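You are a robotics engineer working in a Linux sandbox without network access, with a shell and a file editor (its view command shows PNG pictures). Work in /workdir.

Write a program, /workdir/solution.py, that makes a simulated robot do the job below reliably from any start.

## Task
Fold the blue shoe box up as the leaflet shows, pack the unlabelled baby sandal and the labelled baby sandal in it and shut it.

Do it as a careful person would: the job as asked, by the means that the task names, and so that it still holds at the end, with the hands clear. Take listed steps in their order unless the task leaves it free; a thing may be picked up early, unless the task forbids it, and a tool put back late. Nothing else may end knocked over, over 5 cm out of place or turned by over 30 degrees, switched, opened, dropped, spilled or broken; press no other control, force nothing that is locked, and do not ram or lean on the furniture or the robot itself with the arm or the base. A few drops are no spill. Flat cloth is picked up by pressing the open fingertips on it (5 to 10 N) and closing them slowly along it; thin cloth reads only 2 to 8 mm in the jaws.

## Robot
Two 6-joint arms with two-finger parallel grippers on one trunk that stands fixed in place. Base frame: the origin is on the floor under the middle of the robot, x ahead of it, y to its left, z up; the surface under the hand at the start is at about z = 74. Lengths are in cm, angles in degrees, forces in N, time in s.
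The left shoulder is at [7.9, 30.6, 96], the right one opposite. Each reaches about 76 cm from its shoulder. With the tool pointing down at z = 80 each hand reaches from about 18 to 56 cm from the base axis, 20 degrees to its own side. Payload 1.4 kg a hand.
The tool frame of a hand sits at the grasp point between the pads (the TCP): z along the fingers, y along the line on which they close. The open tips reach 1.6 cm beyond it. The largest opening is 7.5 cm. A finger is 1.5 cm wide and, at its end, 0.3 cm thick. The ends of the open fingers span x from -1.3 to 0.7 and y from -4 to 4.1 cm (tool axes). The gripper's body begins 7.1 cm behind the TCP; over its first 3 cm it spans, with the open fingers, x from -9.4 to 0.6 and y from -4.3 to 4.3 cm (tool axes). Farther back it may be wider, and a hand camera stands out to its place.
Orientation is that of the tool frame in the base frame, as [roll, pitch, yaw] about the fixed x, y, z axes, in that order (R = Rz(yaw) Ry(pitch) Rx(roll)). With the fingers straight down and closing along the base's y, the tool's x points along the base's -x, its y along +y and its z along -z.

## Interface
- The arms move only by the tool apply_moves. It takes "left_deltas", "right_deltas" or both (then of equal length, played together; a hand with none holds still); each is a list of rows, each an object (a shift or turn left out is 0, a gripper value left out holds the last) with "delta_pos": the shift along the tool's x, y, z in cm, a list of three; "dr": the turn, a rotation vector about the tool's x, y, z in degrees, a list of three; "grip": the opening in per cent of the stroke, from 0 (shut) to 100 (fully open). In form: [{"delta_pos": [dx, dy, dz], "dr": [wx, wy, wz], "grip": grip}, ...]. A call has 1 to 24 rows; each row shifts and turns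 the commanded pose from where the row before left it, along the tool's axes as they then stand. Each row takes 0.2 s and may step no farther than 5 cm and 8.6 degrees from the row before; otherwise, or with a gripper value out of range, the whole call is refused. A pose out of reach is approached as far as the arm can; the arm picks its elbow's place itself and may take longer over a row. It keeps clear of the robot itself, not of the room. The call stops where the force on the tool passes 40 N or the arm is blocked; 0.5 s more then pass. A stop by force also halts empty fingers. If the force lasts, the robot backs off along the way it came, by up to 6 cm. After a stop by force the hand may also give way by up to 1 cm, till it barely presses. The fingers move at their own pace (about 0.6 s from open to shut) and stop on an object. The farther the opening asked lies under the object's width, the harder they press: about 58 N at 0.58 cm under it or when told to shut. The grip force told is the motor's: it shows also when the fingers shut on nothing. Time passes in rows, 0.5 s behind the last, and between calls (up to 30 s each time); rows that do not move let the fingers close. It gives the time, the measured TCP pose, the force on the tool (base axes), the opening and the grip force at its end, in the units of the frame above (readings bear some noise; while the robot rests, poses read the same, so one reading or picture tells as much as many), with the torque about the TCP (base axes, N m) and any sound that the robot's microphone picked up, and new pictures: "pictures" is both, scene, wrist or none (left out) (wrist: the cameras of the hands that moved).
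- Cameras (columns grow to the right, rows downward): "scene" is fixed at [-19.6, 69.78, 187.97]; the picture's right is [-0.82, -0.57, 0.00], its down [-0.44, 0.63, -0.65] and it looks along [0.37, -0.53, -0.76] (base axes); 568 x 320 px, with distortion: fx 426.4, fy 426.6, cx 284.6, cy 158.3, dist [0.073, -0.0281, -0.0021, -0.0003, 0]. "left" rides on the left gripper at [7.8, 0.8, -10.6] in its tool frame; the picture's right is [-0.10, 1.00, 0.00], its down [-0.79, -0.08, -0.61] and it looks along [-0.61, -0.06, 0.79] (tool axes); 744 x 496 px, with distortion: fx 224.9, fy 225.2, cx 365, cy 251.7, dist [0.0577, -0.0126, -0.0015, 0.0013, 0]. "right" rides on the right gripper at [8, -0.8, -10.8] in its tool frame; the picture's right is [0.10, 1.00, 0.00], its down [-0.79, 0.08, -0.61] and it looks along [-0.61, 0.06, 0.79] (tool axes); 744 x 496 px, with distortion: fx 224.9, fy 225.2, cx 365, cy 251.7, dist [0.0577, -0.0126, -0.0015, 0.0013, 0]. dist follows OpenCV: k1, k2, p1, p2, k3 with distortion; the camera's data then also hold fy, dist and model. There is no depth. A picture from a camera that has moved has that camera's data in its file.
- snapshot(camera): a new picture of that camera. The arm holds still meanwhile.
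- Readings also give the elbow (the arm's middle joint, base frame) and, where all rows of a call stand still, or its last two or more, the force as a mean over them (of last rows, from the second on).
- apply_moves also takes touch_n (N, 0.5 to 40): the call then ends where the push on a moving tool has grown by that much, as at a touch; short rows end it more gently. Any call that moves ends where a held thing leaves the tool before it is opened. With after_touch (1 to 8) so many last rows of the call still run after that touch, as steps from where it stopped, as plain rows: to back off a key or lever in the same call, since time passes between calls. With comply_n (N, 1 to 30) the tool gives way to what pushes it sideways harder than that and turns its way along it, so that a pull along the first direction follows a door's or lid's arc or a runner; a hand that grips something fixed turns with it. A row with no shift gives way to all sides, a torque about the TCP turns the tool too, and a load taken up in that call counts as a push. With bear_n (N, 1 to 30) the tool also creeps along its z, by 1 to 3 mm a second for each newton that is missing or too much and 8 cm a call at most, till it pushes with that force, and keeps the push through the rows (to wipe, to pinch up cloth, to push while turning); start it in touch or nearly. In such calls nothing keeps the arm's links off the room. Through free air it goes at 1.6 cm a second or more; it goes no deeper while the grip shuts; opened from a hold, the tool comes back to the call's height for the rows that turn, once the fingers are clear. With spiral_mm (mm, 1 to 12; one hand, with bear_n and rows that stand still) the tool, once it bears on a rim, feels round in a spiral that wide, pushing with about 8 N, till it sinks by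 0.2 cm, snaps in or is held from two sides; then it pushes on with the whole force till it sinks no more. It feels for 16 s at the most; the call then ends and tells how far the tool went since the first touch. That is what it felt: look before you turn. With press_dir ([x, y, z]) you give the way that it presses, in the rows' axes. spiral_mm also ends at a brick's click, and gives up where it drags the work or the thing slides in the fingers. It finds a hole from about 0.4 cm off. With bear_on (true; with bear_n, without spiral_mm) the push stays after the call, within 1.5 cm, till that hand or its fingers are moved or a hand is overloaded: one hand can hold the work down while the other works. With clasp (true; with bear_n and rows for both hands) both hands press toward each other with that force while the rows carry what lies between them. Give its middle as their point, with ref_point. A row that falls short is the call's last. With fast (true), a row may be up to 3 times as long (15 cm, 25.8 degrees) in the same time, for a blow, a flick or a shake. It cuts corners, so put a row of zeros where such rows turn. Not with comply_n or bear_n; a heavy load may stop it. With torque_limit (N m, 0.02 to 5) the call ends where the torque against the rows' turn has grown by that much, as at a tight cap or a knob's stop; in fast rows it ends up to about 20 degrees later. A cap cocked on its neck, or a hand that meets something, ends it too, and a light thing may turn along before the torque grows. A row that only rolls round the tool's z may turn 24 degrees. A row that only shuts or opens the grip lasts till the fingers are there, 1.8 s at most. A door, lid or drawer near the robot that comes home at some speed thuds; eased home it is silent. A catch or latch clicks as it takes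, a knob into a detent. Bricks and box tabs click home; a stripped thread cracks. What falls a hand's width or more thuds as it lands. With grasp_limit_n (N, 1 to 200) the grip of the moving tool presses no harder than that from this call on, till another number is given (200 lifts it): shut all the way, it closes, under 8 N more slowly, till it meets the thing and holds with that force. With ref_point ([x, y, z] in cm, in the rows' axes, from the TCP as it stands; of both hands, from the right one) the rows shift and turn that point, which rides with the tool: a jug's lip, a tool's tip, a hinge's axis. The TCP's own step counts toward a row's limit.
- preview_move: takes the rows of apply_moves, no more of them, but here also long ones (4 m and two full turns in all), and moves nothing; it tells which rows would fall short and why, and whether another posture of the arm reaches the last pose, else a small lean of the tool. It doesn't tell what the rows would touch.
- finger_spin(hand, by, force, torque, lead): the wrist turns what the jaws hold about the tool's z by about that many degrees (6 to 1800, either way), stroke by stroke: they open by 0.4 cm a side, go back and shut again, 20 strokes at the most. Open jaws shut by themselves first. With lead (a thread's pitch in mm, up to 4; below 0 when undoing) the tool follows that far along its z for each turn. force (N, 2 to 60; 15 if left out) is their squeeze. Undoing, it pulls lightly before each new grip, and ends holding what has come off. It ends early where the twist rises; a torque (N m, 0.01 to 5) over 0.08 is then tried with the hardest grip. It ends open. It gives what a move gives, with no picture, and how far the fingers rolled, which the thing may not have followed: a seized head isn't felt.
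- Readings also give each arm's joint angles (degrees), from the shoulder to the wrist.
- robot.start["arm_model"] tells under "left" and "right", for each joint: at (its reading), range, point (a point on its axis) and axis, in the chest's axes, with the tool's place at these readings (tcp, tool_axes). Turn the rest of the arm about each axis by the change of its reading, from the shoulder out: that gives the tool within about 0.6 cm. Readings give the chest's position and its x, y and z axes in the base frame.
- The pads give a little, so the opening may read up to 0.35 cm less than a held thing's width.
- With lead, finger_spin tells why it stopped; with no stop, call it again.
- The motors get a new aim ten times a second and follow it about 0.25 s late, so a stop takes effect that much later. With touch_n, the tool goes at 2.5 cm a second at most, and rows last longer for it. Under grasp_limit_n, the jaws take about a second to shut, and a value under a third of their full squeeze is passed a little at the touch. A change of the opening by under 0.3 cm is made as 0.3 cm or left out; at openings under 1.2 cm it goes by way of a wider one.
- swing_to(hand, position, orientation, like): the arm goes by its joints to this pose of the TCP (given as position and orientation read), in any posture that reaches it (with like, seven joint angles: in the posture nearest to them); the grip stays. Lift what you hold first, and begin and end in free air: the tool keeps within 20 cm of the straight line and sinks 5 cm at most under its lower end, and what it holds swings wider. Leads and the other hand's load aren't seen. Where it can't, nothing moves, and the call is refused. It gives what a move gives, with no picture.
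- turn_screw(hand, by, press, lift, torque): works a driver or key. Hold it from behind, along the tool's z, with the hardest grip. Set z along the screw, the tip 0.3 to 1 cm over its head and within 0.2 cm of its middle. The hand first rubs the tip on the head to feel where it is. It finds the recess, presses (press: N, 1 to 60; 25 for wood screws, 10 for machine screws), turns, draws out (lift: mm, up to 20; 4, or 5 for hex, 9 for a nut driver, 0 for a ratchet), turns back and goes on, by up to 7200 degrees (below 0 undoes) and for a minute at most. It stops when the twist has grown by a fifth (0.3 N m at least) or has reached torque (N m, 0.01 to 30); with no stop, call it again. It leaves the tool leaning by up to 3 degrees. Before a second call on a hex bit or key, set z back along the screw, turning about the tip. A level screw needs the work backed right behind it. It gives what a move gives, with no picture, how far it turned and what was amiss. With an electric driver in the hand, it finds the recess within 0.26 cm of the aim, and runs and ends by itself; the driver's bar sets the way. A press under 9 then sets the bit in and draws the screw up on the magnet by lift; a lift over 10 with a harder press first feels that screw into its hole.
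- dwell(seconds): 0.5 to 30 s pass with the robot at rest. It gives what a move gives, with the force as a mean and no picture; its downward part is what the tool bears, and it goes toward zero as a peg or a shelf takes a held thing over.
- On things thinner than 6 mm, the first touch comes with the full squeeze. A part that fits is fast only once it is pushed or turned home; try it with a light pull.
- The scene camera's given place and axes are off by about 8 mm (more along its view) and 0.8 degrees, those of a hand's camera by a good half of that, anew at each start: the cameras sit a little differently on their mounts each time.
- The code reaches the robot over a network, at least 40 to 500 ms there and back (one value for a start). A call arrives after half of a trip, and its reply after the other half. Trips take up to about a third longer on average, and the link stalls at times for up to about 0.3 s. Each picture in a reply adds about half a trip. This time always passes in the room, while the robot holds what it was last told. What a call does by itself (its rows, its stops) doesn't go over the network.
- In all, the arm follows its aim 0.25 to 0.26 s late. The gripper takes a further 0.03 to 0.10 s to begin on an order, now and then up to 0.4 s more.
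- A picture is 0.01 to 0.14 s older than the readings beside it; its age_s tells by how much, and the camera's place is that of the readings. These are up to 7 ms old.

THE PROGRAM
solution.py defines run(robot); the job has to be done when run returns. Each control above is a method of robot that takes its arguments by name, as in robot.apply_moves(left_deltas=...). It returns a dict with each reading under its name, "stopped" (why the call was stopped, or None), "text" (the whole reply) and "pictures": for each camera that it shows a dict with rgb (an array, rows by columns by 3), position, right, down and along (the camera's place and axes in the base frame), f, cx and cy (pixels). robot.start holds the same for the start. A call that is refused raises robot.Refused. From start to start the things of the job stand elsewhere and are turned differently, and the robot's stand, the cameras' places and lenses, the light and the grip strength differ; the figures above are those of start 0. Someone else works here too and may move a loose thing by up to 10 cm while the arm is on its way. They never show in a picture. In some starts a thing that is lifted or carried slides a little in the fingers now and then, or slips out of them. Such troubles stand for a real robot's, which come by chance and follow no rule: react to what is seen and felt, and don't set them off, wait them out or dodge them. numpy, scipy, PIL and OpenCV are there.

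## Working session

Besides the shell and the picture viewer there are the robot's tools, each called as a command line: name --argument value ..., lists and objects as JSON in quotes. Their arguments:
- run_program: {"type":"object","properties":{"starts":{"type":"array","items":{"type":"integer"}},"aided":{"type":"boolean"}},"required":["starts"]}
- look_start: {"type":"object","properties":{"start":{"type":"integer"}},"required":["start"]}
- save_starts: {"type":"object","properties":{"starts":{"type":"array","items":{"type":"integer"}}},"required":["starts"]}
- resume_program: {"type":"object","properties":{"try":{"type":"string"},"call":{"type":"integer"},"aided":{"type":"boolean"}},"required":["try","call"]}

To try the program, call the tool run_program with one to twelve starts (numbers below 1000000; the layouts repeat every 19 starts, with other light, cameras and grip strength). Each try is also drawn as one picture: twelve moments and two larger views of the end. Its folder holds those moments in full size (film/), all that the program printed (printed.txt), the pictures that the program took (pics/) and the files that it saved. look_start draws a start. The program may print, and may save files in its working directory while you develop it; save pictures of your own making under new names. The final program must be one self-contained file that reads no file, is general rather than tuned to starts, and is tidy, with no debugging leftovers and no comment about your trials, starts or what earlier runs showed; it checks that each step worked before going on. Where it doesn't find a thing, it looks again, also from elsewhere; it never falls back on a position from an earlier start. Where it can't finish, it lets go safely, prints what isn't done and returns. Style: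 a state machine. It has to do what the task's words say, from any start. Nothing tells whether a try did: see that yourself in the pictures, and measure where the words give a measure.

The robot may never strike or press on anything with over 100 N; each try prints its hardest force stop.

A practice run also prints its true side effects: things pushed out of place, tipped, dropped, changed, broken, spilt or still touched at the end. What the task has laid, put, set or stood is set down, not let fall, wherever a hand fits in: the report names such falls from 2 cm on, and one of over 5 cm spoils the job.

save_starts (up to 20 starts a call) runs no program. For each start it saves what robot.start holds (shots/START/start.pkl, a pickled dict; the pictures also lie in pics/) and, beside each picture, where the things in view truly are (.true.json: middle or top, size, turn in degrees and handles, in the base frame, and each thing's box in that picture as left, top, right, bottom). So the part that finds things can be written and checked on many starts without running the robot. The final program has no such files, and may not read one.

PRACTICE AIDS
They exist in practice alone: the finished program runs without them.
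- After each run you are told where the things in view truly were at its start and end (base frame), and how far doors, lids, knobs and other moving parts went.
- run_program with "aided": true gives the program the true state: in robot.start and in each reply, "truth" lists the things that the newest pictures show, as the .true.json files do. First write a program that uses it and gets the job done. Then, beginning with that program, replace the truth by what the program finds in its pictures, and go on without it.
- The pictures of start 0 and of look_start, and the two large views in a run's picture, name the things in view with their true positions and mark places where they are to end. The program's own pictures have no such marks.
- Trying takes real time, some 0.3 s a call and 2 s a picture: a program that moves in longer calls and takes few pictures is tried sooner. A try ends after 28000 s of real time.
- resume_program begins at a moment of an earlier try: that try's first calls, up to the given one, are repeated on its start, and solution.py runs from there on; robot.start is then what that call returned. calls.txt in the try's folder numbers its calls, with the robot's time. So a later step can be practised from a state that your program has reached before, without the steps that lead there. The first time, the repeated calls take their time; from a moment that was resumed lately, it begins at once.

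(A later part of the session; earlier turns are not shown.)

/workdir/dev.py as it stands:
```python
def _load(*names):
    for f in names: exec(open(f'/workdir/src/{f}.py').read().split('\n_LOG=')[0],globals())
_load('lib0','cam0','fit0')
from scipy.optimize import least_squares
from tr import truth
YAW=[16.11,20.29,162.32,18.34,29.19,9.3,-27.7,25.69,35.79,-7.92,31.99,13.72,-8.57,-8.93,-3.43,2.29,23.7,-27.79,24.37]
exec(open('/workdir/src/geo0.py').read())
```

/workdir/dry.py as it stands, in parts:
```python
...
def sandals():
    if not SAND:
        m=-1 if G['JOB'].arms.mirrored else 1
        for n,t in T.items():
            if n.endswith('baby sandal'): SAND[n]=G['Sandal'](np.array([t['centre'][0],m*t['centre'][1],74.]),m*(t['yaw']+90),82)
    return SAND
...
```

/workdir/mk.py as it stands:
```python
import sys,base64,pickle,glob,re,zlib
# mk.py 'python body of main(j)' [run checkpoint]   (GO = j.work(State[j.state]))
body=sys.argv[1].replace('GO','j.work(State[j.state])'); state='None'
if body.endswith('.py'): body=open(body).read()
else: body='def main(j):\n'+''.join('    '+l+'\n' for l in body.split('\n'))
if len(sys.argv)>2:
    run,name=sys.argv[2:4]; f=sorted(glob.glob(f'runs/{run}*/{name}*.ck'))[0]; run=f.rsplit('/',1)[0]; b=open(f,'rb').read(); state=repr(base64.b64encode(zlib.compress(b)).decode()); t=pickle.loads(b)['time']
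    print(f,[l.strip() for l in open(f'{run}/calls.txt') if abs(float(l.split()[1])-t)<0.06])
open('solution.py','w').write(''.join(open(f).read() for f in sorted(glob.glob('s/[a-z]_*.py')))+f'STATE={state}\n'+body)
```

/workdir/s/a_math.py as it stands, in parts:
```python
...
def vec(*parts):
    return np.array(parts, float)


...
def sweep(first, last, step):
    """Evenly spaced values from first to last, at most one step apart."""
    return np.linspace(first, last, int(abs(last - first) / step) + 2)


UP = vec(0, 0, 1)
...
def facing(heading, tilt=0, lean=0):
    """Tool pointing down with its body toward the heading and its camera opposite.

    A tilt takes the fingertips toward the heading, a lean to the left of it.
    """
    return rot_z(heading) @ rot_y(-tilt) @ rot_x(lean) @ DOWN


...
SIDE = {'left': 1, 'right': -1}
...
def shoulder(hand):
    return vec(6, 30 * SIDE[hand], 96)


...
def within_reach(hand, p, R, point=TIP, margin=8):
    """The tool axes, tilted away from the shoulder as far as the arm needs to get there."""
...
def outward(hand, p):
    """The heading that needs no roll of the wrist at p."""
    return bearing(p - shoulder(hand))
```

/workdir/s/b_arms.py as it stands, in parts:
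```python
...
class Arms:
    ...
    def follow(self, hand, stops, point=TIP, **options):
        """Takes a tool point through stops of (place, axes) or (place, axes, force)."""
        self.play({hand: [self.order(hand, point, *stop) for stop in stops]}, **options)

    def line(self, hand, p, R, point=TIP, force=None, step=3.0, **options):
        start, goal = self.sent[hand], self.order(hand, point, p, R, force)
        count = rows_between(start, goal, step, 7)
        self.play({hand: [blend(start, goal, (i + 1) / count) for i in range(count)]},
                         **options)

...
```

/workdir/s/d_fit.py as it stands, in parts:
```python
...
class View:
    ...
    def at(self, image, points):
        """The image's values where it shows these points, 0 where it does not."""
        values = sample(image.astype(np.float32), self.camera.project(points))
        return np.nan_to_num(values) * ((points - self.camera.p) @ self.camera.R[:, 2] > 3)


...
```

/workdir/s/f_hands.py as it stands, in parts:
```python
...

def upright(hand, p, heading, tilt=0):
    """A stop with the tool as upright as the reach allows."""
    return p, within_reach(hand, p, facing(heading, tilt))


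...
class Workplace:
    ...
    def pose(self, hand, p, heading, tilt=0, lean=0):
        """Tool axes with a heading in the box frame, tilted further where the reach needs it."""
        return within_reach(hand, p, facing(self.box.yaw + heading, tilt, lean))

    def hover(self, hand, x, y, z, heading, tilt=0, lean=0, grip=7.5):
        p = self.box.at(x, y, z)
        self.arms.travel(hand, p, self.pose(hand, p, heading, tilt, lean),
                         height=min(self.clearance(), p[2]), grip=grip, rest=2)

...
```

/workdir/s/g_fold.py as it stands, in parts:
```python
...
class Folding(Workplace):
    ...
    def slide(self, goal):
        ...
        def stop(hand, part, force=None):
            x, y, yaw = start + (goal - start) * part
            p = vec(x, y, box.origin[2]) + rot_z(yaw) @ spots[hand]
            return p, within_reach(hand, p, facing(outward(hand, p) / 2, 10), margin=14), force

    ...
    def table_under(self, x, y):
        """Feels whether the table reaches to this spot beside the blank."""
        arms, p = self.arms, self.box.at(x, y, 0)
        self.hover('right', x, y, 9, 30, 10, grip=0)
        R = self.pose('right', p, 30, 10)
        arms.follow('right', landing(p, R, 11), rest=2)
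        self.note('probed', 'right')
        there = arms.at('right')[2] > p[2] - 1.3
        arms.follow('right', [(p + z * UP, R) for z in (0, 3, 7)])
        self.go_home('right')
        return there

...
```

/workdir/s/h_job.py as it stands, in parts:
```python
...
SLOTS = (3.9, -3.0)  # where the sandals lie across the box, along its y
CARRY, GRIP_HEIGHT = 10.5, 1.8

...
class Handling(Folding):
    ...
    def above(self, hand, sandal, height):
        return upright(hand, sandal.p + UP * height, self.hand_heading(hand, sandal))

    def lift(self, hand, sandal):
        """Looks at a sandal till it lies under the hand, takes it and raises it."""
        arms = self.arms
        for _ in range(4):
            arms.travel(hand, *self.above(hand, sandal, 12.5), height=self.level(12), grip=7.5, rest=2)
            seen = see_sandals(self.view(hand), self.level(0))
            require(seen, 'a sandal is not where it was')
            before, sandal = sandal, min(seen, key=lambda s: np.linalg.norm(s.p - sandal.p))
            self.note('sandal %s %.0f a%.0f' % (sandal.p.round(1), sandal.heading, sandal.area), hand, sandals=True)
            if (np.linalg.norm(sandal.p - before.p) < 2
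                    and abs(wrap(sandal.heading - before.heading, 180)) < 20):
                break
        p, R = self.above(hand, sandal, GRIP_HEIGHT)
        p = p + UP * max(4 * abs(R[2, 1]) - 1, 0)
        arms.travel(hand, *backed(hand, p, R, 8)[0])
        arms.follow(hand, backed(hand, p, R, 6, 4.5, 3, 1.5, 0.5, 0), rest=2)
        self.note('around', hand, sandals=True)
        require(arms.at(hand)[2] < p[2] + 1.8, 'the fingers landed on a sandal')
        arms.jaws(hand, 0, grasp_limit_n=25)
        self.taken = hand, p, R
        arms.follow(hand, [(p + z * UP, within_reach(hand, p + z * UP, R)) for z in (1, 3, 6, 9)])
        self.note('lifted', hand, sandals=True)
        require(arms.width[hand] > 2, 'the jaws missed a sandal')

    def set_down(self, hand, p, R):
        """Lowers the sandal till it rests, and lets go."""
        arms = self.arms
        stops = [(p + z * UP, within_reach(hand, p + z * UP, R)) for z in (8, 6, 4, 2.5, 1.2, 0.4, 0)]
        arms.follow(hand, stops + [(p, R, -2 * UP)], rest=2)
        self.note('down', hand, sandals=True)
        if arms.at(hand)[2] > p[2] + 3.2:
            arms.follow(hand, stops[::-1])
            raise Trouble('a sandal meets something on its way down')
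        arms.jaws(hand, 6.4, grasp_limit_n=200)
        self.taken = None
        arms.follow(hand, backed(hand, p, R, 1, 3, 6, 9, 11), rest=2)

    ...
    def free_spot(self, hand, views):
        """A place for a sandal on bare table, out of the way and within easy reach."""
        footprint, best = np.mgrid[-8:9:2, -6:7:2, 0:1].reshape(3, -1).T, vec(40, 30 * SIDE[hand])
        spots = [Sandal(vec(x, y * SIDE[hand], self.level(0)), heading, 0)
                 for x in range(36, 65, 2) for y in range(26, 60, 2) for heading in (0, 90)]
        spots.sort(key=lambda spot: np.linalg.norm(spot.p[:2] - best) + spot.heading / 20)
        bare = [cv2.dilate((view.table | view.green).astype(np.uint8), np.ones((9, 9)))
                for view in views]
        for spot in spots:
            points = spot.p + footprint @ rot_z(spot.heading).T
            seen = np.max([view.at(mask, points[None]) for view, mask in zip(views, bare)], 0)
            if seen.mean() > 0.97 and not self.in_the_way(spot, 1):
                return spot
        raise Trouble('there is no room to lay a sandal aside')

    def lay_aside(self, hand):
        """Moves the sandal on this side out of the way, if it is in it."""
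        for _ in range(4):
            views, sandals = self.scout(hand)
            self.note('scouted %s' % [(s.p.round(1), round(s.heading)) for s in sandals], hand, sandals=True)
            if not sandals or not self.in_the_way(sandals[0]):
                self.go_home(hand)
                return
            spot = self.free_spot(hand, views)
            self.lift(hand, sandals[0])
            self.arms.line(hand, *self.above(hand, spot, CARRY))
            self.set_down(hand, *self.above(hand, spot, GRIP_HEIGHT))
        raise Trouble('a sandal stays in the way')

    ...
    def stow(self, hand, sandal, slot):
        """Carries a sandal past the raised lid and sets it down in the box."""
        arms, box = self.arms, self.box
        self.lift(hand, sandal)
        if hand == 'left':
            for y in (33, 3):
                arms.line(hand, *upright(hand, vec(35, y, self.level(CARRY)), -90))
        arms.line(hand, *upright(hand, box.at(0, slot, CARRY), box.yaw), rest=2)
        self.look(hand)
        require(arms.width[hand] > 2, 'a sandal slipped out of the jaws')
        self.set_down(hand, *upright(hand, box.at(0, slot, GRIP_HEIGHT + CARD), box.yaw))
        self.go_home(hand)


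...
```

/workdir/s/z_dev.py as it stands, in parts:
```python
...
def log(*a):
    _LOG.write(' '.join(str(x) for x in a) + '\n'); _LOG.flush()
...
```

```bash
cd /workdir && python3 - <<'E'
s=open('s/g_fold.py').read()
s=s.replace("self.hover('right', x, y, 9, 30, 10, grip=0)\n        R = self.pose('right', p, 30, 10)","self.hover('right', x, y, 9, -70, grip=0)\n        R = self.pose('right', p, -70)")
open('s/g_fold.py','w').write(s)
s=open('s/h_job.py').read()
s=s.replace("footprint, best = np.mgrid[-8:9:2, -6:7:2, 0:1].reshape(3, -1).T, vec(40, 30 * SIDE[hand])","footprint = np.mgrid[-8:9:2, -6:7:2, 0:1].reshape(3, -1).T")
s=s.replace("np.linalg.norm(spot.p[:2] - best) + spot.heading / 20","np.linalg.norm(spot.p - shoulder(hand)) + spot.heading / 20")
s=s.replace("""        arms.follow(hand, [(p + z * UP, within_reach(hand, p + z * UP, R)) for z in (1, 3, 6, 9)])
""","""        arms.follow(hand, raised(hand, p, R, *sweep(1, height - GRIP_HEIGHT, 2.5)))
""")
s=s.replace("def lift(self, hand, sandal):","def lift(self, hand, sandal, height):")
s=s.replace("""        stops = [(p + z * UP, within_reach(hand, p + z * UP, R)) for z in (8, 6, 4, 2.5, 1.2, 0.4, 0)]
""","""        stops = raised(hand, p, R, *sweep(max(arms.at(hand)[2] - p[2], 2), 2, 2), 1, 0.4, 0)
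""")
s=s.replace("""            self.lift(hand, sandals[0])
            self.arms.line(hand, *self.above(hand, spot, CARRY))
""","""            self.lift(hand, sandals[0], SHIFT)
            self.arms.line(hand, *self.above(hand, spot, SHIFT))
""")
s=s.replace("self.lift(hand, sandal)\n","self.lift(hand, sandal, CARRY)\n")
s=s.replace("CARRY, GRIP_HEIGHT = 10.5, 1.8","GRIP_HEIGHT, SHIFT, CARRY = 1.8, 5, 10.5  # fingertip heights: to take, to lay aside, to pack")
open('s/h_job.py','w').write(s)
s=open('s/f_hands.py').read()
s=s.replace('''def upright(hand''','''def raised(hand, p, R, *heights):
    """Stops at these heights above a pose of the fingertips."""
    return [(p + z * UP, within_reach(hand, p + z * UP, R)) for z in heights]


def upright(hand''')
open('s/f_hands.py','w').write(s)
E
python3 mk.py 'j.until="NEAR_SIDE"; GO' && for i in 0 1 2 3 4 5 6 7 8 9 10 11 12 13 14 16 17 18; do echo $i; done | xargs -P2 -I{} sh -c 'python3 dry.py {} 2>&1 | cut -c1-150 | sed "s/^/{} /" > /tmp/dry{}.txt'; for i in 0 1 2 3 4 5 6 7 8 9 10 11 12 13 14 16 17 18; do grep -v "dry ok" /tmp/dry$i.txt | uniq | head -8; done
```

```text
0    set down unlabelled baby sandal [36.  34.  75.8]
0    set down labelled baby sandal [ 36.  -52.   75.8]
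0 slide:1088 < place_blank:1104 < lay_out:1564 | command body 9.3
0 slide:1088 < place_blank:1104 < lay_out:1564 | body x=9.6
0 go_home:1025 < survey:1011 < lay_out:1565 | joint 2.4
1    set down unlabelled baby sandal [36.  34.  75.8]
1    set down labelled baby sandal [ 36.  -52.   75.8]
1 slide:1088 < place_blank:1104 < lay_out:1564 | command body 17.0
1 go_home:1025 < survey:1011 < lay_out:1565 | joint 2.4
2    set down unlabelled baby sandal [ 62.  -34.   75.8]
2 go_home:1025 < survey:1011 < lay_out:1565 | joint 2.4
3    set down unlabelled baby sandal [36.  34.  75.8]
3    set down labelled baby sandal [ 38.  -52.   75.8]
3 go_home:1025 < survey:1011 < lay_out:1565 | joint 2.4
4    set down unlabelled baby sandal [36.  34.  75.8]
4 slide:1088 < place_blank:1104 < lay_out:1564 | command body 12.8
4 slide:1088 < place_blank:1104 < lay_out:1564 | body x=13.3
4 go_home:1025 < survey:1011 < lay_out:1565 | joint 2.4
5    set down unlabelled baby sandal [36.  34.  75.8]
5    set down labelled baby sandal [ 36.  -52.   75.8]
5 go_home:1025 < survey:1011 < lay_out:1565 | joint 2.4
6 go_home:1025 < survey:1011 < calibrate:1556 | joint 2.4
6    set down unlabelled baby sandal [36.  34.  75.8]
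6    set down labelled baby sandal [ 36.  -52.   75.8]
6 slide:1088 < place_blank:1104 < lay_out:1564 | command body 15.1
6 slide:1088 < place_blank:1104 < lay_out:1564 | body x=15.5
6 go_home:1025 < survey:1011 < lay_out:1565 | joint 2.4
7    set down labelled baby sandal [ 36.  -52.   75.8]
7 slide:1088 < place_blank:1104 < lay_out:1564 | command body 12.8
7 slide:1088 < place_blank:1104 < lay_out:1564 | body x=13.3
7 go_home:1025 < survey:1011 < lay_out:1565 | joint 2.4
8 go_home:1025 < survey:1011 < calibrate:1556 | joint 2.5
8 go_home:1025 < survey:1011 < lay_out:1565 | joint 2.4
9 go_home:1025 < survey:1011 < calibrate:1556 | joint 2.8
9    set down unlabelled baby sandal [36.  34.  75.8]
9 slide:1088 < place_blank:1104 < lay_out:1564 | command body 17.4
9 go_home:1025 < survey:1011 < lay_out:1565 | joint 2.4
10    set down labelled baby sandal [ 36.  -52.   75.8]
10 go_home:1025 < survey:1011 < lay_out:1565 | joint 2.4
11 go_home:1025 < survey:1011 < calibrate:1556 | joint 2.7
11 go_home:1025 < survey:1011 < calibrate:1556 | joint 2.5
11    set down unlabelled baby sandal [36.  34.  75.8]
11 go_home:1025 < survey:1011 < lay_out:1565 | joint 2.4
12    set down unlabelled baby sandal [36.  40.  75.8]
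12 go_home:1025 < survey:1011 < lay_out:1565 | joint 2.4
13    set down labelled baby sandal [ 36.  -52.   75.8]
13 slide:1088 < place_blank:1104 < lay_out:1564 | command body 17.4
13 go_home:1025 < survey:1011 < lay_out:1565 | joint 2.4
14 go_home:1025 < survey:1011 < calibrate:1556 | joint 2.4
14    set down labelled baby sandal [ 36.  -52.   75.8]
14 go_home:1025 < survey:1011 < lay_out:1565 | joint 2.4
16    set down unlabelled baby sandal [36.  34.  75.8]
16    set down labelled baby sandal [ 36.  -52.   75.8]
16 slide:1088 < place_blank:1104 < lay_out:1564 | command body 12.8
16 slide:1088 < place_blank:1104 < lay_out:1564 | body x=13.2
16 go_home:1025 < survey:1011 < lay_out:1565 | joint 2.4
17    set down labelled baby sandal [ 38.  -52.   75.8]
17 slide:1088 < place_blank:1104 < lay_out:1564 | command body 12.7
17 slide:1088 < place_blank:1104 < lay_out:1564 | body x=13.1
17 go_home:1025 < survey:1011 < lay_out:1565 | joint 2.4
18    set down labelled baby sandal [ 44.  -52.   75.8]
18 go_home:1025 < survey:1011 < lay_out:1565 | joint 2.4
```

```bash
cd /workdir && python3 - <<'E'
s=open('s/g_fold.py').read()
s=s.replace("facing(outward(hand, p) / 2, 10), margin=14)","facing(-70 * SIDE[hand], 5), margin=14)")
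open('s/g_fold.py','w').write(s)
E
cat > lg.sh <<'E'
#!/bin/bash
# lg.sh RUN regex width lines
for d in /workdir/runs/$1*/; do echo "== $(basename $d) $(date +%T)"; grep -E "${2:-.}" $d/log.txt | sed -E 's/ (IW|WT|FW|NS|FS|NFE|FFE|NBE|FBE)=(8[6-9]|9[0-2])\b//g; s/-0\.0\b/0/g; s/\( /(/g' | cut -c1-${3:-200} | head -${4:-70}; done
E
python3 mk.py 'j.until="NEAR_SIDE"; GO' && for i in 0 2 4 6 8 17 18 3; do echo $i; done | xargs -P2 -I{} sh -c 'python3 dry.py {} 2>&1 | cut -c1-150 | sed "s/^/{} /" > /tmp/dry{}.txt'; for i in 0 2 4 6 8 17 18 3; do grep -vE "dry ok|set down|joint 2" /tmp/dry$i.txt | uniq | head -8; done; python3 mk.py 'j.until="FAR_SIDE"; GO'; OVER=1 python3 dry.py 3 | cut -c1-150;  python3 dry.py 15 | cut -c1-150; python3 mk.py 'j.limit=2; GO'
```

```text
0 slide:1083 < place_blank:1104 < lay_out:1564 | command body 16.3
0 slide:1088 < place_blank:1104 < lay_out:1564 | command body 16.6
0 slide:1088 < place_blank:1104 < lay_out:1564 | body x=16.8
   set down unlabelled baby sandal [36.  34.  75.8]
   set down labelled baby sandal [ 38.  -52.   75.8]
go_home:1025 < survey:1011 < lay_out:1565 | joint 2.4
dry ok 115 calls 252 s
   set down labelled baby sandal [ 36.  -52.   75.8]
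go_home:1025 < survey:1011 < lay_out:1565 | joint 2.4
dry ok 106 calls 239 s
```

```bash
cd /workdir && sed -i 's/facing(-70 \* SIDE\[hand\], 5), margin=14)/facing(-85 * SIDE[hand], 5), margin=14)/; s/vec(-3, 22, CARD), .right.: vec(-3, -13.5, CARD)/vec(-2, 22, CARD), '"'right'"': vec(-2, -13.5, CARD)/' s/g_fold.py && python3 mk.py 'j.until="NEAR_SIDE"; GO' && for i in 0 2 8 17 18 3; do echo $i; done | xargs -P2 -I{} sh -c 'python3 dry.py {} 2>&1 | cut -c1-150 | sed "s/^/{} /" > /tmp/dry{}.txt'; for i in 0 2 8 17 18 3; do grep -vE "dry ok|set down|joint 2" /tmp/dry$i.txt | uniq | head -8; done; python3 mk.py 'j.limit=2; GO'
```

```text
0 slide:1083 < place_blank:1104 < lay_out:1564 | command body 17.2
```

run_program --starts '[15,3,2]' --aided true

```text
start 15: the program ran to its end; ended at 286 s after 129 calls; force stops 0; side effects: bx box left side is still touched; picture: runs/059_start15/film.png
truly, at the start (base frame, cm): blue shoe box middle [36.0, -11.9, 74.1], turned 2.0 degrees; unlabelled baby sandal middle [31.0, 37.4, 76.6], turned -78.0 degrees; blue shoe box inside top [36.0, -11.7, 74.2], turned 2.0 degrees; labelled baby sandal middle [30.4, -47.1, 76.6], turned 114.0 degrees; folded child t-shirt middle [35.1, 60.8, 79.1], turned -90.0 degrees; blue shoe box lid flap middle [34.5, 23.9, 74.1], turned to 0.0 degrees (shut 90.0, open 0.0); folded child t-shirt middle [35.3, 61.5, 77.1], turned -89.0 degrees; folded child t-shirt middle [34.1, 60.9, 75.0], turned -91.0 degrees; tape dispenser middle [-7.0, -73.0, 99.6], turned -160.0 degrees; blue shoe box lid middle [35.0, 12.5, 74.1], turned to -0.0 degrees (shut 90.0, open 0.0); blue shoe box left lid wing middle [24.1, 12.4, 74.1], turned to -0.0 degrees (shut 90.0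, open 0.0); blue shoe box inner wall middle [36.8, -31.4, 74.1], turned to -0.0 degrees (shut 90.0, open 0.0); blue shoe box left front ear middle [24.5, -24.1, 74.1], turned to -0.0 degrees (shut 90.0, open 0.0); blue shoe box wall top middle [36.6, -27.9, 74.1], turned to -0.0 degrees (shut 90.0, open 0.0); blue shoe box right lid wing middle [45.8, 13.3, 74.1], turned to 0.0 degrees (shut 90.0, open 0.0); blue shoe box front wall middle [36.5, -24.3, 74.1], turned to -0.0 degrees (shut 90.0, open 0.0)
truly, at the end (base frame, cm): blue shoe box middle [38.9, -12.0, 74.4], turned 0.0 degrees; unlabelled baby sandal middle [31.0, 37.4, 76.6], turned -78.0 degrees; blue shoe box inside top [38.9, -11.9, 74.5], turned 0.0 degrees; labelled baby sandal middle [40.3, -51.4, 76.6], turned 89.0 degrees; blue shoe box left side middle [26.9, -12.1, 74.1], turned to 1.6 degrees (shut 90.0, open 0.0); blue shoe box left back ear middle [26.8, -0.4, 74.1], turned to 0.2 degrees (shut 90.0, open 0.0); blue shoe box left front ear middle [27.0, -23.8, 74.1], turned to 0.2 degrees (shut 90.0, open 0.0); blue shoe box back wall middle [38.8, 0.4, 74.4], turned to 0.1 degrees (shut 90.0, open 0.0); blue shoe box front wall middle [38.9, -24.4, 74.4], turned to 0.1 degrees (shut 90.0, open 0.0); blue shoe box wall top middle [39.0, -28.0, 74.4], turned to 0.1 degrees (shut 90.0, open 0.0); blue shoe box right side middle [50.8, -11.9, 74.7], turned to -0.3 degrees (shut 90.0, open 0.0); blue shoe box left lid wing middle [27.8, 12.7, 74.1], turned to 1.4 degrees (shut 90.0, open 0.0); blue shoe box inner wall middle [39.0, -31.6, 74.4], turned to -0.0 degrees (shut 90.0, open 0.0); blue shoe box right front ear middle [50.9, -23.6, 74.7], turned to -0.2 degrees (shut 90.0, open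 0.0); blue shoe box right back ear middle [50.7, -0.2, 74.7], turned to -0.1 degrees (shut 90.0, open 0.0); blue shoe box lid middle [38.7, 12.3, 74.4], turned to -0.1 degrees (shut 90.0, open 0.0)
truly, parts that move: blue shoe box lid flap turns from 90 (shut) to 0 (open) degrees: 0 at the start, -0.4 to 0 on the way, -0.4 at the end; blue shoe box lid turns from 90 (shut) to 0 (open) degrees: -0 at the start, -0.4 to -0 on the way, -0.1 at the end; blue shoe box left lid wing turns from 90 (shut) to 0 (open) degrees: -0 at the start, -0 to 1.4 on the way, 1.4 at the end; blue shoe box inner wall turns from 90 (shut) to 0 (open) degrees: -0 at the start, -0 to -0 on the way, -0 at the end; blue shoe box left front ear turns from 90 (shut) to 0 (open) degrees: -0 at the start, -0 to 0.2 on the way, 0.2 at the end; blue shoe box wall top turns from 90 (shut) to 0 (open) degrees: -0 at the start, -0 to 0.2 on the way, 0.1 at the end; blue shoe box right lid wing turns from 90 (shut) to 0 (open) degrees: 0 at the start, 0 to 0.1 on the way, 0 at the end; blue shoe box front wall turns from 90 (shut) to 0 (open) degrees: -0 at the start, -0 to 0.1 on the way, 0.1 at the end
folding the near side up: the blank slid off the finger
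folding the near side up: the blank slid off the finger

start 3: the program ran to its end; ended at 324 s after 134 calls; force stops 0; side effects: bx box on the floor; picture: runs/059_start3/film.png
truly, at the start (base frame, cm): blue shoe box middle [51.7, -16.1, 74.1], turned 18.0 degrees; unlabelled baby sandal middle [40.7, 33.8, 76.6], turned -51.0 degrees; blue shoe box inside top [51.6, -16.0, 74.2], turned 18.0 degrees; labelled baby sandal middle [46.1, -45.6, 76.6], turned 119.0 degrees; blue shoe box left side middle [40.3, -19.9, 74.1], turned to -0.0 degrees (shut 90.0, open 0.0); blue shoe box left back ear middle [36.7, -8.7, 74.1], turned to 0.0 degrees (shut 90.0, open 0.0); blue shoe box left front ear middle [44.0, -31.0, 74.1], turned to -0.0 degrees (shut 90.0, open 0.0); blue shoe box back wall middle [47.8, -4.3, 74.1], turned to -0.0 degrees (shut 90.0, open 0.0); blue shoe box front wall middle [55.6, -27.9, 74.1], turned to -0.0 degrees (shut 90.0, open 0.0); blue shoe box left lid wing middle [33.6, 4.0, 74.1], turned to 0.0 degrees (shut 90.0, open 0.0); blue shoe box wall top middle [56.7, -31.3, 74.1], turned to -0.0 degrees (shut 90.0, open 0.0); folded child t-shirt middle [50.1, 60.8, 79.1], turned -90.0 degrees; blue shoe box inner wall middle [57.8, -34.7, 74.1], turned to -0.0 degrees (shut 90.0, open 0.0); blue shoe box lid flap middle [40.4, 17.9, 74.1], turned to 0.0 degrees (shut 90.0, open 0.0); folded child t-shirt middle [50.3, 61.5, 77.1], turned -89.0 degrees; blue shoe box lid middle [44.0, 7.0, 74.1], turned to -0.0 degrees (shut 90.0, open 0.0)
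truly, at the end (base frame, cm): blue shoe box middle [33.6, -11.8, 2.9], turned 2.0 degrees; unlabelled baby sandal middle [38.3, 33.5, 76.6], turned -87.0 degrees; labelled baby sandal middle [49.6, -52.0, 76.6], turned 116.0 degrees; leaflet middle [81.9, 8.6, 87.3], turned -84.0 degrees
truly, parts that move: blue shoe box left side turns from 90 (shut) to 0 (open) degrees: -0 at the start, -4.7 to 0.1 on the way, -4.7 at the end; blue shoe box left back ear turns from 90 (shut) to 0 (open) degrees: 0 at the start, 0 to 1.2 on the way, 1.2 at the end; blue shoe box left front ear turns from 90 (shut) to 0 (open) degrees: -0 at the start, -0 to 0.3 on the way, 0.3 at the end; blue shoe box back wall turns from 90 (shut) to 0 (open) degrees: -0 at the start, -0.1 to -0 on the way, -0.1 at the end; blue shoe box front wall turns from 90 (shut) to 0 (open) degrees: -0 at the start, -0 to -0 on the way, 0 at the end; blue shoe box left lid wing turns from 90 (shut) to 0 (open) degrees: 0 at the start, 0 to 0.1 on the way, 0.1 at the end; blue shoe box wall top turns from 90 (shut) to 0 (open) degrees: -0 at the start, -0 to 0.4 on the way, 0.4 at the end; blue shoe box inner wall turns from 90 (shut) to 0 (open) degrees: -0 at the start, -0 to -0 on the way, -0 at the end
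laying the blank out: the jaws missed a sandal
folding the near side up: the blank slid off the finger

start 2: the program ran to its end; ended at 276 s after 136 calls; force stops 0; side effects: bx box right side is still touched; picture: runs/059_start2/film.png
truly, at the start (base frame, cm): blue shoe box middle [51.6, -4.5, 74.1], turned 162.0 degrees; unlabelled baby sandal middle [55.6, 26.7, 76.6], turned 70.0 degrees; blue shoe box inside top [51.6, -4.7, 74.2], turned 162.0 degrees; labelled baby sandal middle [35.8, -53.9, 76.6], turned -31.0 degrees; folded child t-shirt middle [45.1, 55.8, 79.1], turned -90.0 degrees; folded child t-shirt middle [45.3, 56.5, 77.1], turned -89.0 degrees; folded child t-shirt middle [44.1, 55.9, 75.0], turned -91.0 degrees; blue shoe box lid flap middle [40.7, -38.7, 74.1], turned to 0.0 degrees (shut 90.0, open 0.0); blue shoe box right lid wing middle [33.7, -24.8, 74.1], turned to 0.0 degrees (shut 90.0, open 0.0); blue shoe box lid middle [44.2, -27.7, 74.1], turned to -0.0 degrees (shut 90.0, open 0.0); blue shoe box right front ear middle [43.8, 10.3, 74.1], turned to -0.0 degrees (shut 90.0, open 0.0); blue shoe box left lid wing middle [54.4, -31.4, 74.1], turned to -0.0 degrees (shut 90.0, open 0.0); top drawer cabinet drawer middle [-15.0, -70.1, 87.2], slid to 0.0 (shut 0.0, open 37.5)
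truly, at the end (base frame, cm): blue shoe box middle [39.7, 13.2, 74.1], turned -178.0 degrees; unlabelled baby sandal middle [64.7, 33.1, 76.6], turned 93.0 degrees; blue shoe box inside top [39.8, 13.1, 74.3], turned -178.0 degrees; labelled baby sandal middle [35.8, -53.9, 76.6], turned -31.0 degrees; blue shoe box right side middle [27.8, 12.8, 74.1], turned to 0.1 degrees (shut 90.0, open 0.0); blue shoe box right back ear middle [28.3, 1.1, 74.1], turned to 0.2 degrees (shut 90.0, open 0.0); blue shoe box back wall middle [40.2, 0.9, 74.1], turned to 0.2 degrees (shut 90.0, open 0.0); blue shoe box front wall middle [39.3, 25.6, 74.1], turned to 0.1 degrees (shut 90.0, open 0.0); blue shoe box wall top middle [39.1, 29.2, 74.1], turned to 0.1 degrees (shut 90.0, open 0.0); blue shoe box left side middle [51.7, 13.7, 74.2], turned to 1.0 degrees (shut 90.0, open 0.0); blue shoe box inner wall middle [39.0, 32.8, 74.2], turned to 0.1 degrees (shut 90.0, open 0.0); blue shoe box right lid wing middle [29.9, -11.9, 74.2], turned to 1.1 degrees (shut 90.0, open 0.0); blue shoe box left back ear middle [52.1, 2.0, 74.2], turned to 0.2 degrees (shut 90.0, open 0.0); blue shoe box left front ear middle [51.2, 25.4, 74.2], turned to 0.1 degrees (shut 90.0, open 0.0); blue shoe box lid middle [40.7, -11.1, 74.1], turned to -0.2 degrees (shut 90.0, open 0.0); blue shoe box left lid wing middle [51.5, -11.1, 74.2], turned to 0.1 degrees (shut 90.0, open 0.0)
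truly, parts that move: blue shoe box lid flap turns from 90 (shut) to 0 (open) degrees: 0 at the start, 0 to 0.2 on the way, 0.1 at the end; blue shoe box right lid wing turns from 90 (shut) to 0 (open) degrees: 0 at the start, 0 to 1.4 on the way, 1.1 at the end; blue shoe box lid turns from 90 (shut) to 0 (open) degrees: -0 at the start, -0.4 to 0.1 on the way, -0.2 at the end; blue shoe box right front ear turns from 90 (shut) to 0 (open) degrees: -0 at the start, -0 to 0.2 on the way, 0.2 at the end; blue shoe box left lid wing turns from 90 (shut) to 0 (open) degrees: -0 at the start, -0 to 0.1 on the way, 0.1 at the end; top drawer cabinet drawer slides from 0 (shut) to 375 (open) mm: 0 at the start, 0 to 0 on the way, 0 at the end; blue shoe box inner wall turns from 90 (shut) to 0 (open) degrees: 0 at the start, 0 to 0.4 on the way, 0.1 at the end; blue shoe box wall top turns from 90 (shut) to 0 (open) degrees: -0 at the start, -0.4 to 0.3 on the way, 0.1 at the end
folding the near side up: the blank slid off the finger
folding the near side up: the blank slid off the finger
```

```bash
cd /workdir; ./lg.sh 059 . 190 60
```

```text
== 059_start15 05:46:25
CHECKPOINT search1 0.0 
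look 1 r 5.5 222/3 e0.5  1.20(36.0 -12.0 6.0) 1.17(34.0 -12.0 0.0) 1.13(34.0 4.0 -174.0) | dA  box (36.4 -12.4 3.2) err (0.4 -0.5 1.2)
CHECKPOINT calibrate2 11.7 
calib 8 [2.8 3.4 4.  3.6 3.4 5.1 3.  6.5] 73.99 (36.1 -12.3 2.9) err (0.1 -0.4 0.9)
CHECKPOINT lay_out3 54.7 
## scouted [(array([34.3, 39.6, 74. ]), 30)] 60.0 l (53.8 40.0 20.6) lag (0.2 0.0 0.4) w 7.5 (36.0 -11.9 2.0 0.0) U(31.0 37.4 2.6 12.0 0.0) L(30.4 -47.1 2.6 24.0 0.0)
## scouted [(array([ 34.2, -44.8,  74. ]), 66)] 67.8 r (54.0 -40.1 21.5) lag (0.1 0.1 -0.5) w 7.5 (36.0 -11.9 2.0 0.0) U(31.0 37.4 2.6 12.0 0.0) L(30.4 -47.1 2.6 24.0 0.0)
## sandal [ 30.5 -47.6  74. ] 21 a77 72.6 r (34.2 -44.6 12.3) lag (0.0 -0.2 0.2) w 7.5 (36.0 -11.9 2.0 0.0) U(31.0 37.4 2.6 12.0 0.0) L(30.4 -47.1 2.6 24.0 0.0)
## sandal [ 30.5 -47.1  74. ] 26 a82 78.0 r (30.5 -47.6 12.5) lag (0.1 0 -0.1) w 7.5 (36.0 -11.9 2.0 0.0) U(31.0 37.4 2.6 12.0 0.0) L(30.4 -47.1 2.6 24.0 0.0)
## around 81.8 r (30.4 -47.1 2.0) lag (0.1 0.0 -0.3) w 7.5 (36.0 -11.9 2.0 0.0) U(31.0 37.4 2.6 12.0 0.0) L(30.4 -47.1 2.6 24.0 0.0)
## lifted 86.2 r (30.3 -47.1 4.9) lag (0.2 0 0.1) w 4.4 (36.0 -11.9 2.0 0.0) U(31.0 37.4 2.6 12.0 0.0) L(30.4 -46.8 5.6 24.0 0.0)
## down 90.3 r (40.1 -51.9 2.2) lag (-0.2 0.0 -0.9) w 4.4 (36.0 -11.9 2.0 0.0) U(31.0 37.4 2.6 12.0 0.0) L(40.3 -51.6 2.7 -2.0 1.0)
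## scouted [(array([ 40.2, -51.6,  74. ]), 180)] 98.8 r (53.8 -40.0 21.2) lag (0.2 0.0 -0.2) w 7.5 (36.0 -11.9 2.0 0.0) U(31.0 37.4 2.6 12.0 0.0) L(40.3 -51.4 2.6 -1.0 0.0)
look 10 r 104.4 216/2 e0.5  | dA  box (36.3 -11.9 2.9) err (0.3 0 0.9)
look 11 r 126.2 166/2 e0.6  | dA  box (38.3 -12.7 2.2) err (0.3 -0.5 1.2)
look 12 r 147.5 182/1 e0.7  | dA  box (39.3 -12.3 1.6) err (0.3 -0.3 0.6)
calib 16 [1.2 1.8 2.4 0.9 0.9 1.4 1.1 2.  1.6 2.3 2.1 2.1 0.5 1.  1.4 1.9] 74.11 (39.2 -11.3 1.9) err (0.2 0.7 0.9)
CHECKPOINT near_side4 192.8 
## probed 200.1 r (-12.7 -19.0 -0.2) lag (-0.5 -0.5 -0.7) w 0.0 (39.0 -12.0 1.0 0.0) 
look 13 l 209.4 137/1 e0.4  | dA  box (39.2 -11.8 2.0) err (0.2 0.2 1.0)
## held 213.6 l (-11.2 1.4 0.2) lag (-4.1 7.8 -6.7) w 0.0 (39.0 -12.0 1.0 0.0) 
look 14 r 216.4 138/1 e0.5  | dA  box (39.2 -11.2 2.2) err (0.2 0.8 1.2)
## pushed -0.07 223.4 r (15.0 -4.0 0.2) lag (-7.2 -0.4 -2.9) w 0.0 (39.0 -12.0 1.0 0.0) 
## pried 225.3 r (14.7 -4.0 3.4) lag (-6.0 0 -1.5) w 0.0 (38.9 -12.0 1.0 6.0) NS=6 BW=2 FS=6
## pried 228.1 r (4.8 -4.3 11.4) lag (0 -0.2 0.2) w 0.0 (39.0 -12.0 1.0 1.0) 
## TROUBLE NEAR_SIDE: the blank slid off the finger 230.6 (39.0 -12.0 1.0 1.0) 
   at require:23 < break_crease:1579 < fold_side:1591 < near_side:1606 < work:1771
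CHECKPOINT near_side5 241.7 lost
look 15 r 244.9 230/1 e0.5  1.37(38.0 -12.0 0.0) 1.30(40.0 -12.0 6.0) | dA  box (39.1 -11.3 1.4) err (0.3 0.7 1.4)
## probed 255.2 r (-12.7 -19.1 -0.1) lag (-0.6 -0.4 -0.7) w 0.0 (38.8 -12.0 0.0 0.0) NS=2
look 16 l 264.4 137/1 e0.4  | dA  box (39.0 -11.8 1.8) err (0.2 0.2 1.8)
## held 268.6 l (-11.4 1.4 0.2) lag (-3.9 7.8 -6.7) w 0.0 (38.8 -12.0 1.0 0.0) 
look 17 r 271.4 138/1 e0.5  | dA  box (39.0 -11.3 1.7) err (0.2 0.7 0.7)
## pushed -0.08 278.4 r (15.0 -4.0 0.2) lag (-7.2 -0.5 -2.9) w 0.0 (38.8 -12.0 0.0 0.0) 
## pried 280.4 r (14.8 -4.0 3.5) lag (-6.0 0.0 -1.6) w 0.0 (38.8 -12.0 0.0 7.0) NS=7 BW=2 FS=4
## pried 283.2 r (5.0 -4.5 11.2) lag (-0.2 0.0 0.5) w 0.0 (38.9 -12.0 0.0 2.0) 
## TROUBLE NEAR_SIDE: the blank slid off the finger 285.7 (38.9 -12.0 0.0 2.0) 
   at require:23 < break_crease:1579 < fold_side:1591 < near_side:1606 < work:1771
HALT 285.7 
== 059_start2 05:46:25
CHECKPOINT search1 0.0 
look 1 r 4.9 226/4 e0.5  1.19(52.0 -6.0 162.0) 1.13(52.0 -6.0 156.0) 1.07(46.0 -22.0 -18.0) | dA  box (51.0 -6.5 158.7) err (-0.6 -2.0 -3.3)
CHECKPOINT calibrate2 10.7 
calib 8 [2.9 4.4 2.9 4.8 4.1 3.2 2.4 3.8] 74.32 (51.7 5.6 20.8) err (0.1 1.1 2.8)
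CHECKPOINT lay_out3 47.8 
## scouted [(array([35.3, 53.7, 74.3]), 109)] 52.7 l (54.0 40.2 21.3) lag (-0.1 -0.2 0.0) w 7.5 (51.6 4.5 18.0 0.0) U(55.6 -26.7 2.6 20.0 0.0) L(35.8 53.9 2.6 -59.0 0.0)
## scouted [(array([ 54.7, -24.9,  74.3]), 27), (array([ 55. , -25.7,  74.3]), 24)] 59.0 r (53.9 -40.1 21.6) lag (0.1 0.1 -0.3) w 7.5 (51.6 4.5 18.0 0.0) U(55.6 -26.7 2.6 20.0 0.0) L(35.8 53
## sandal [ 55.7 -26.   74.3] 25 a83 61.3 r (54.6 -24.9 13.0) lag (0.0 -0.1 -0.2) w 7.5 (51.6 4.5 18.0 0.0) U(55.6 -26.7 2.6 20.0 0.0) L(35.8 53.9 2.6 -59.0 0.0)
## around 64.4 r (55.7 -25.9 2.4) lag (-0.1 0 -0.3) w 7.5 (51.6 4.5 18.0 0.0) U(55.6 -26.7 2.6 20.0 0.0) L(35.8 53.9 2.6 -59.0 0.0)
## lifted 68.4 r (55.6 -26.0 4.7) lag (0.1 0 0.6) w 4.44 (51.6 4.5 18.0 0.0) U(55.5 -26.8 5.1 19.0 1.0) L(35.8 53.9 2.6 -59.0 0.0)
## down 72.1 r (64.8 -31.7 3.1) lag (-1.5 0.3 -2.0) w 4.44 (51.6 4.5 18.0 0.0) U(64.2 -33.0 3.7 -3.0 9.0) L(35.8 53.9 2.6 -59.0 0.0)
## scouted [(array([ 64.2, -31.1,  74.3]), 7), (array([ 64.3, -31.4,  74.3]), 2)] 79.9 r (53.9 -40.2 21.6) lag (0.2 0.1 -0.2) w 7.5 (51.6 4.5 18.0 0.0) U(64.7 -33.1 2.6 -3.0 0.0) L(35.8 53.9
look 9 r 86.8 151/0 e0.5  | dA  box (51.6 5.3 20.6) err (0 0.8 2.6)
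look 10 r 112.6 225/2 e0.7  | dA  box (43.1 -9.3 6.2) err (0.0 0.8 3.2)
look 11 r 132.6 216/2 e0.6  | dA  box (40.6 -11.6 2.1) err (0.0 0.9 3.1)
look 12 r 152.3 214/2 e0.6  | dA  box (39.9 -12.3 0.9) err (0.1 0.9 2.9)
calib 16 [1.9 1.1 1.4 1.4 1.1 2.1 1.3 1.2 1.  1.8 1.9 0.8 1.4 1.6 1.5 1.6] 73.99 (41.0 -12.9 -1.4) err (1.2 0.3 0.6)
CHECKPOINT near_side4 191.9 
## probed 198.9 r (-12.8 -19.2 -0.3) lag (-0.5 -0.4 -0.6) w 0.0 (39.8 -13.2 -2.0 0.0) 
look 13 l 207.4 86/1 e0.5  | dA  box (41.1 -13.5 -1.2) err (1.3 -0.3 0.8)
## held 211.1 l (-10.9 1.8 0.1) lag (-5.1 7.3 -7.1) w 0.0 (39.8 -13.2 -2.0 0.0) 
look 14 r 213.7 136/1 e0.5  | dA  box (41.1 -13.0 -1.3) err (1.3 0.2 0.7)
## pushed 0.32 219.8 r (14.9 -4.2 -0.2) lag (-7.0 -0.2 -3.0) w 0.0 (39.8 -13.2 -2.0 0.0) 
## pried 221.6 r (14.7 -4.3 3.1) lag (-5.9 0.3 -1.6) w 0.0 (39.7 -13.2 -2.0 6.0) BW=2 NS=6 FS=5
## pried 224.1 r (4.9 -4.6 10.9) lag (-0.1 0.1 0.2) w 0.0 (39.8 -13.2 -2.0 0.0) 
## TROUBLE NEAR_SIDE: the blank slid off the finger 226.4 (39.8 -13.2 -2.0 0.0) 
   at require:23 < break_crease:1579 < fold_side:1591 < near_side:1606 < work:1771
CHECKPOINT near_side5 236.5 lost
look 15 r 239.2 227/1 e0.6  1.23(40.0 -12.0 0.0) 1.22(40.0 -12.0 -6.0) | dA  box (41.2 -13.0 -1.9) err (1.5 0.2 0.1)
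## probed 248.6 r (-12.7 -19.2 -0.3) lag (-0.6 -0.4 -0.6) w 0.0 (39.7 -13.2 -2.0 0.0) NS=2
look 16 l 257.3 83/14 e0.5  | dA  box (41.2 -13.7 -1.7) err (1.5 -0.5 0.3)
## held 261.0 l (-11.0 1.6 0.1) lag (-5.2 7.5 -7.2) w 0.0 (39.7 -13.2 -2.0 0.0) 
look 17 r 263.6 137/0 e0.5  | dA  box (41.0 -13.0 -1.5) err (1.3 0.2 0.5)
## pushed 0.33 269.9 r (14.9 -4.2 -0.2) lag (-7.0 -0.2 -2.9) w 0.0 (39.7 -13.2 -2.0 0.0) 
## pried 271.7 r (14.7 -4.3 3.1) lag (-5.9 0.3 -1.7) w 0.0 (39.7 -13.2 -2.0 7.0) BW=2 NS=7 FS=4
## pried 274.2 r (5.1 -4.7 11.0) lag (-0.3 0.2 0.1) w 0.0 (39.7 -13.2 -2.0 0.0) 
## TROUBLE NEAR_SIDE: the blank slid off the finger 276.4 (39.7 -13.2 -2.0 0.0) 
   at require:23 < break_crease:1579 < fold_side:1591 < near_side:1606 < work:1771
HALT 276.4 
== 059_start3 05:46:25
CHECKPOINT search1 0.0 
look 1 r 6.7 299/4 e0.5  1.39(52.0 -16.0 18.0) 1.32(52.0 -16.0 12.0) 1.28(48.0 0.0 -162.0) | dA  box (52.2 -15.7 17.3) err (0.5 0.4 -0.7)
CHECKPOINT calibrate2 13.5 
calib 8 [3.2 3.4 3.9 3.4 3.3 2.8 3.5 3.5] 74.09 (51.8 -16.0 16.7) err (0.1 0.1 -1.3)
CHECKPOINT lay_out3 58.8 
## scouted [(array([40.2, 34.2, 74.1]), 42)] 65.0 l (54.0 40.2 21.3) lag (-0.1 -0.1 -0.3) w 7.49 (51.7 -16.1 18.0 0.0) U(40.7 33.8 2.6 39.0 0.0) L(46.1 -45.6 2.6 29.0 0.0)
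## sandal [40.4 34.1 74.1] 36 a69 68.9 l (40.1 34.2 12.4) lag (0.1 0 0.2) w 7.49 (51.7 -16.1 18.0 0.0) U(40.7 33.8 2.6 39.0 0.0) L(46.1 -45.6 2.6 29.0 0.0)
## around 73.6 l (40.5 34.2 2.2) lag (-0.1 0 -0.3) w 7.49 (51.7 -16.1 18.0 0.0) U(40.7 33.8 2.6 39.0 0.0) L(46.1 -45.6 2.6 29.0 0.0)
## lifted 78.5 l (40.2 34.2 4.9) lag (0.1 -0.1 0.2) w 4.39 (51.7 -16.1 18.0 0.0) U(40.8 33.6 5.4 39.0 0.0) L(46.1 -45.6 2.6 29.0 0.0)
## down 83.3 l (38.0 34.1 2.1) lag (-0.1 -0.1 -0.5) w 4.39 (51.7 -16.1 18.0 0.0) U(38.3 33.5 2.7 3.0 0.0) L(46.1 -45.6 2.6 29.0 0.0)
## scouted [(array([37.6, 34.2, 74.1]), 5)] 93.2 l (54.0 40.1 21.2) lag (0 -0.1 -0.1) w 7.49 (51.7 -16.1 18.0 0.0) U(38.3 33.5 2.6 3.0 0.0) L(46.1 -45.6 2.6 29.0 0.0)
## scouted [(array([ 45.6, -46.9,  74.1]), 28), (array([ 49.7, -44.8,  74.1]), 91)] 102.5 r (54.0 -39.9 21.2) lag (0.0 -0.1 -0.1) w 7.49 (51.7 -16.1 18.0 0.0) U(38.3 33.5 2.6 3.0 0.0) L(46.1
## sandal [ 45.4 -46.6  74.1] 31 a79 105.8 r (45.6 -46.7 12.3) lag (0.0 -0.2 0.3) w 7.49 (51.7 -16.1 18.0 0.0) U(38.3 33.5 2.6 3.0 0.0) L(46.1 -45.6 2.6 29.0 0.0)
## around 110.4 r (45.5 -46.6 3.2) lag (-0.1 0.0 -1.3) w 7.49 (51.7 -16.1 18.0 0.0) U(38.3 33.5 2.6 3.0 0.0) L(49.6 -52.0 2.6 26.0 0.0)
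## lifted 116.8 r (45.2 -46.5 4.6) lag (0.2 -0.2 0.5) w 0.0 (51.7 -16.1 18.0 0.0) U(38.3 33.5 2.6 3.0 0.0) L(49.6 -52.0 2.6 26.0 0.0)
## TROUBLE LAY_OUT: the jaws missed a sandal 116.8 (51.7 -16.1 18.0 0.0) 
   at require:23 < lift:1441 < lay_aside:1488 < lay_out:1561 < work:1771
CHECKPOINT lay_out4 126.0 lost
look 10 r 130.0 298/5 e0.5  1.39(52.0 -16.0 18.0) 1.27(52.0 -16.0 12.0) | dA  box (52.0 -16.4 16.6) err (0.3 -0.3 -1.4)
## scouted [(array([37.6, 34.1, 74.1]), 5)] 140.9 l (53.9 40.1 21.3) lag (0.0 -0.1 -0.2) w 7.49 (51.7 -16.1 18.0 0.0) U(38.3 33.5 2.6 3.0 0.0) L(49.6 -52.0 2.6 26.0 0.0)
## scouted [(array([ 49. , -53.2,  74.1]), 26), (array([ 52.7, -52.5,  74.1]), 17)] 150.2 r (54.1 -39.9 21.1) lag (-0.1 -0.1 -0.1) w 7.49 (51.7 -16.1 18.0 0.0) U(38.3 33.5 2.6 3.0 0.0) L(49.
look 15 r 157.0 176/0 e0.6  | dA  box (51.9 -16.0 16.6) err (0.2 0.1 -1.4)
look 16 r 183.1 204/2 e0.7  | dA  box (43.0 -13.2 6.5) err (0.4 0.3 -1.5)
look 17 r 207.1 186/1 e0.7  | dA  box (40.5 -12.5 3.5) err (0.2 0.3 -1.5)
look 18 r 230.5 187/1 e0.6  | dA  box (40.1 -12.3 2.1) err (0.2 0.5 -1.9)
calib 16 [1.8 2.4 1.1 1.4 1.6 1.6 1.8 1.3 1.  1.8 2.4 1.1 1.1 1.4 0.9 1. ] 74.23 (39.6 -12.9 3.6) err (-0.3 -0.1 -0.4)
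CHECKPOINT near_side5 281.5 
## probed 289.3 r (-12.5 -19.2 -0.3) lag (-0.7 -0.2 -0.7) w 0.0 (39.9 -12.8 4.0 0.0) 
look 19 l 299.1 104/1 e0.4  | dA  box (39.7 -13.1 3.4) err (-0.2 -0.3 -0.6)
## held 304.0 l (-11.1 1.5 0.1) lag (-4.0 7.9 -7.0) w 0.0 (39.8 -12.8 4.0 1.0) NS=-4
look 20 r 307.1 135/0 e0.5  | dA NS=4 box (39.5 -12.8 3.6) err (-0.3 0 -0.4)
## pushed 0.11 315.1 r (15.2 -3.9 0.0) lag (-7.3 -0.3 -2.8) w 0.0 (39.8 -12.8 4.0 1.0) NS=-5
## pried 317.3 r (14.8 -4.1 3.4) lag (-6.0 0.3 -1.7) w 0.0 (39.6 -12.9 3.0 8.0) NS=-5
!! KEY 320.4 heard thud pry:1161
## pried 320.4 r (5.0 -4.5 11.2) lag (-0.2 0.2 0.3) w 0.0 (29.8 -11.6 -3.0 12.0) NS=-5
!! KEY 321.9 heard thud pry:1165
## TROUBLE NEAR_SIDE: the blank slid off the finger 323.5 (33.6 -11.8 2.0 11.0) NS=-5
   at require:23 < break_crease:1579 < fold_side:1591 < near_side:1606 < work:1771
HALT 323.5 NS=-5
```

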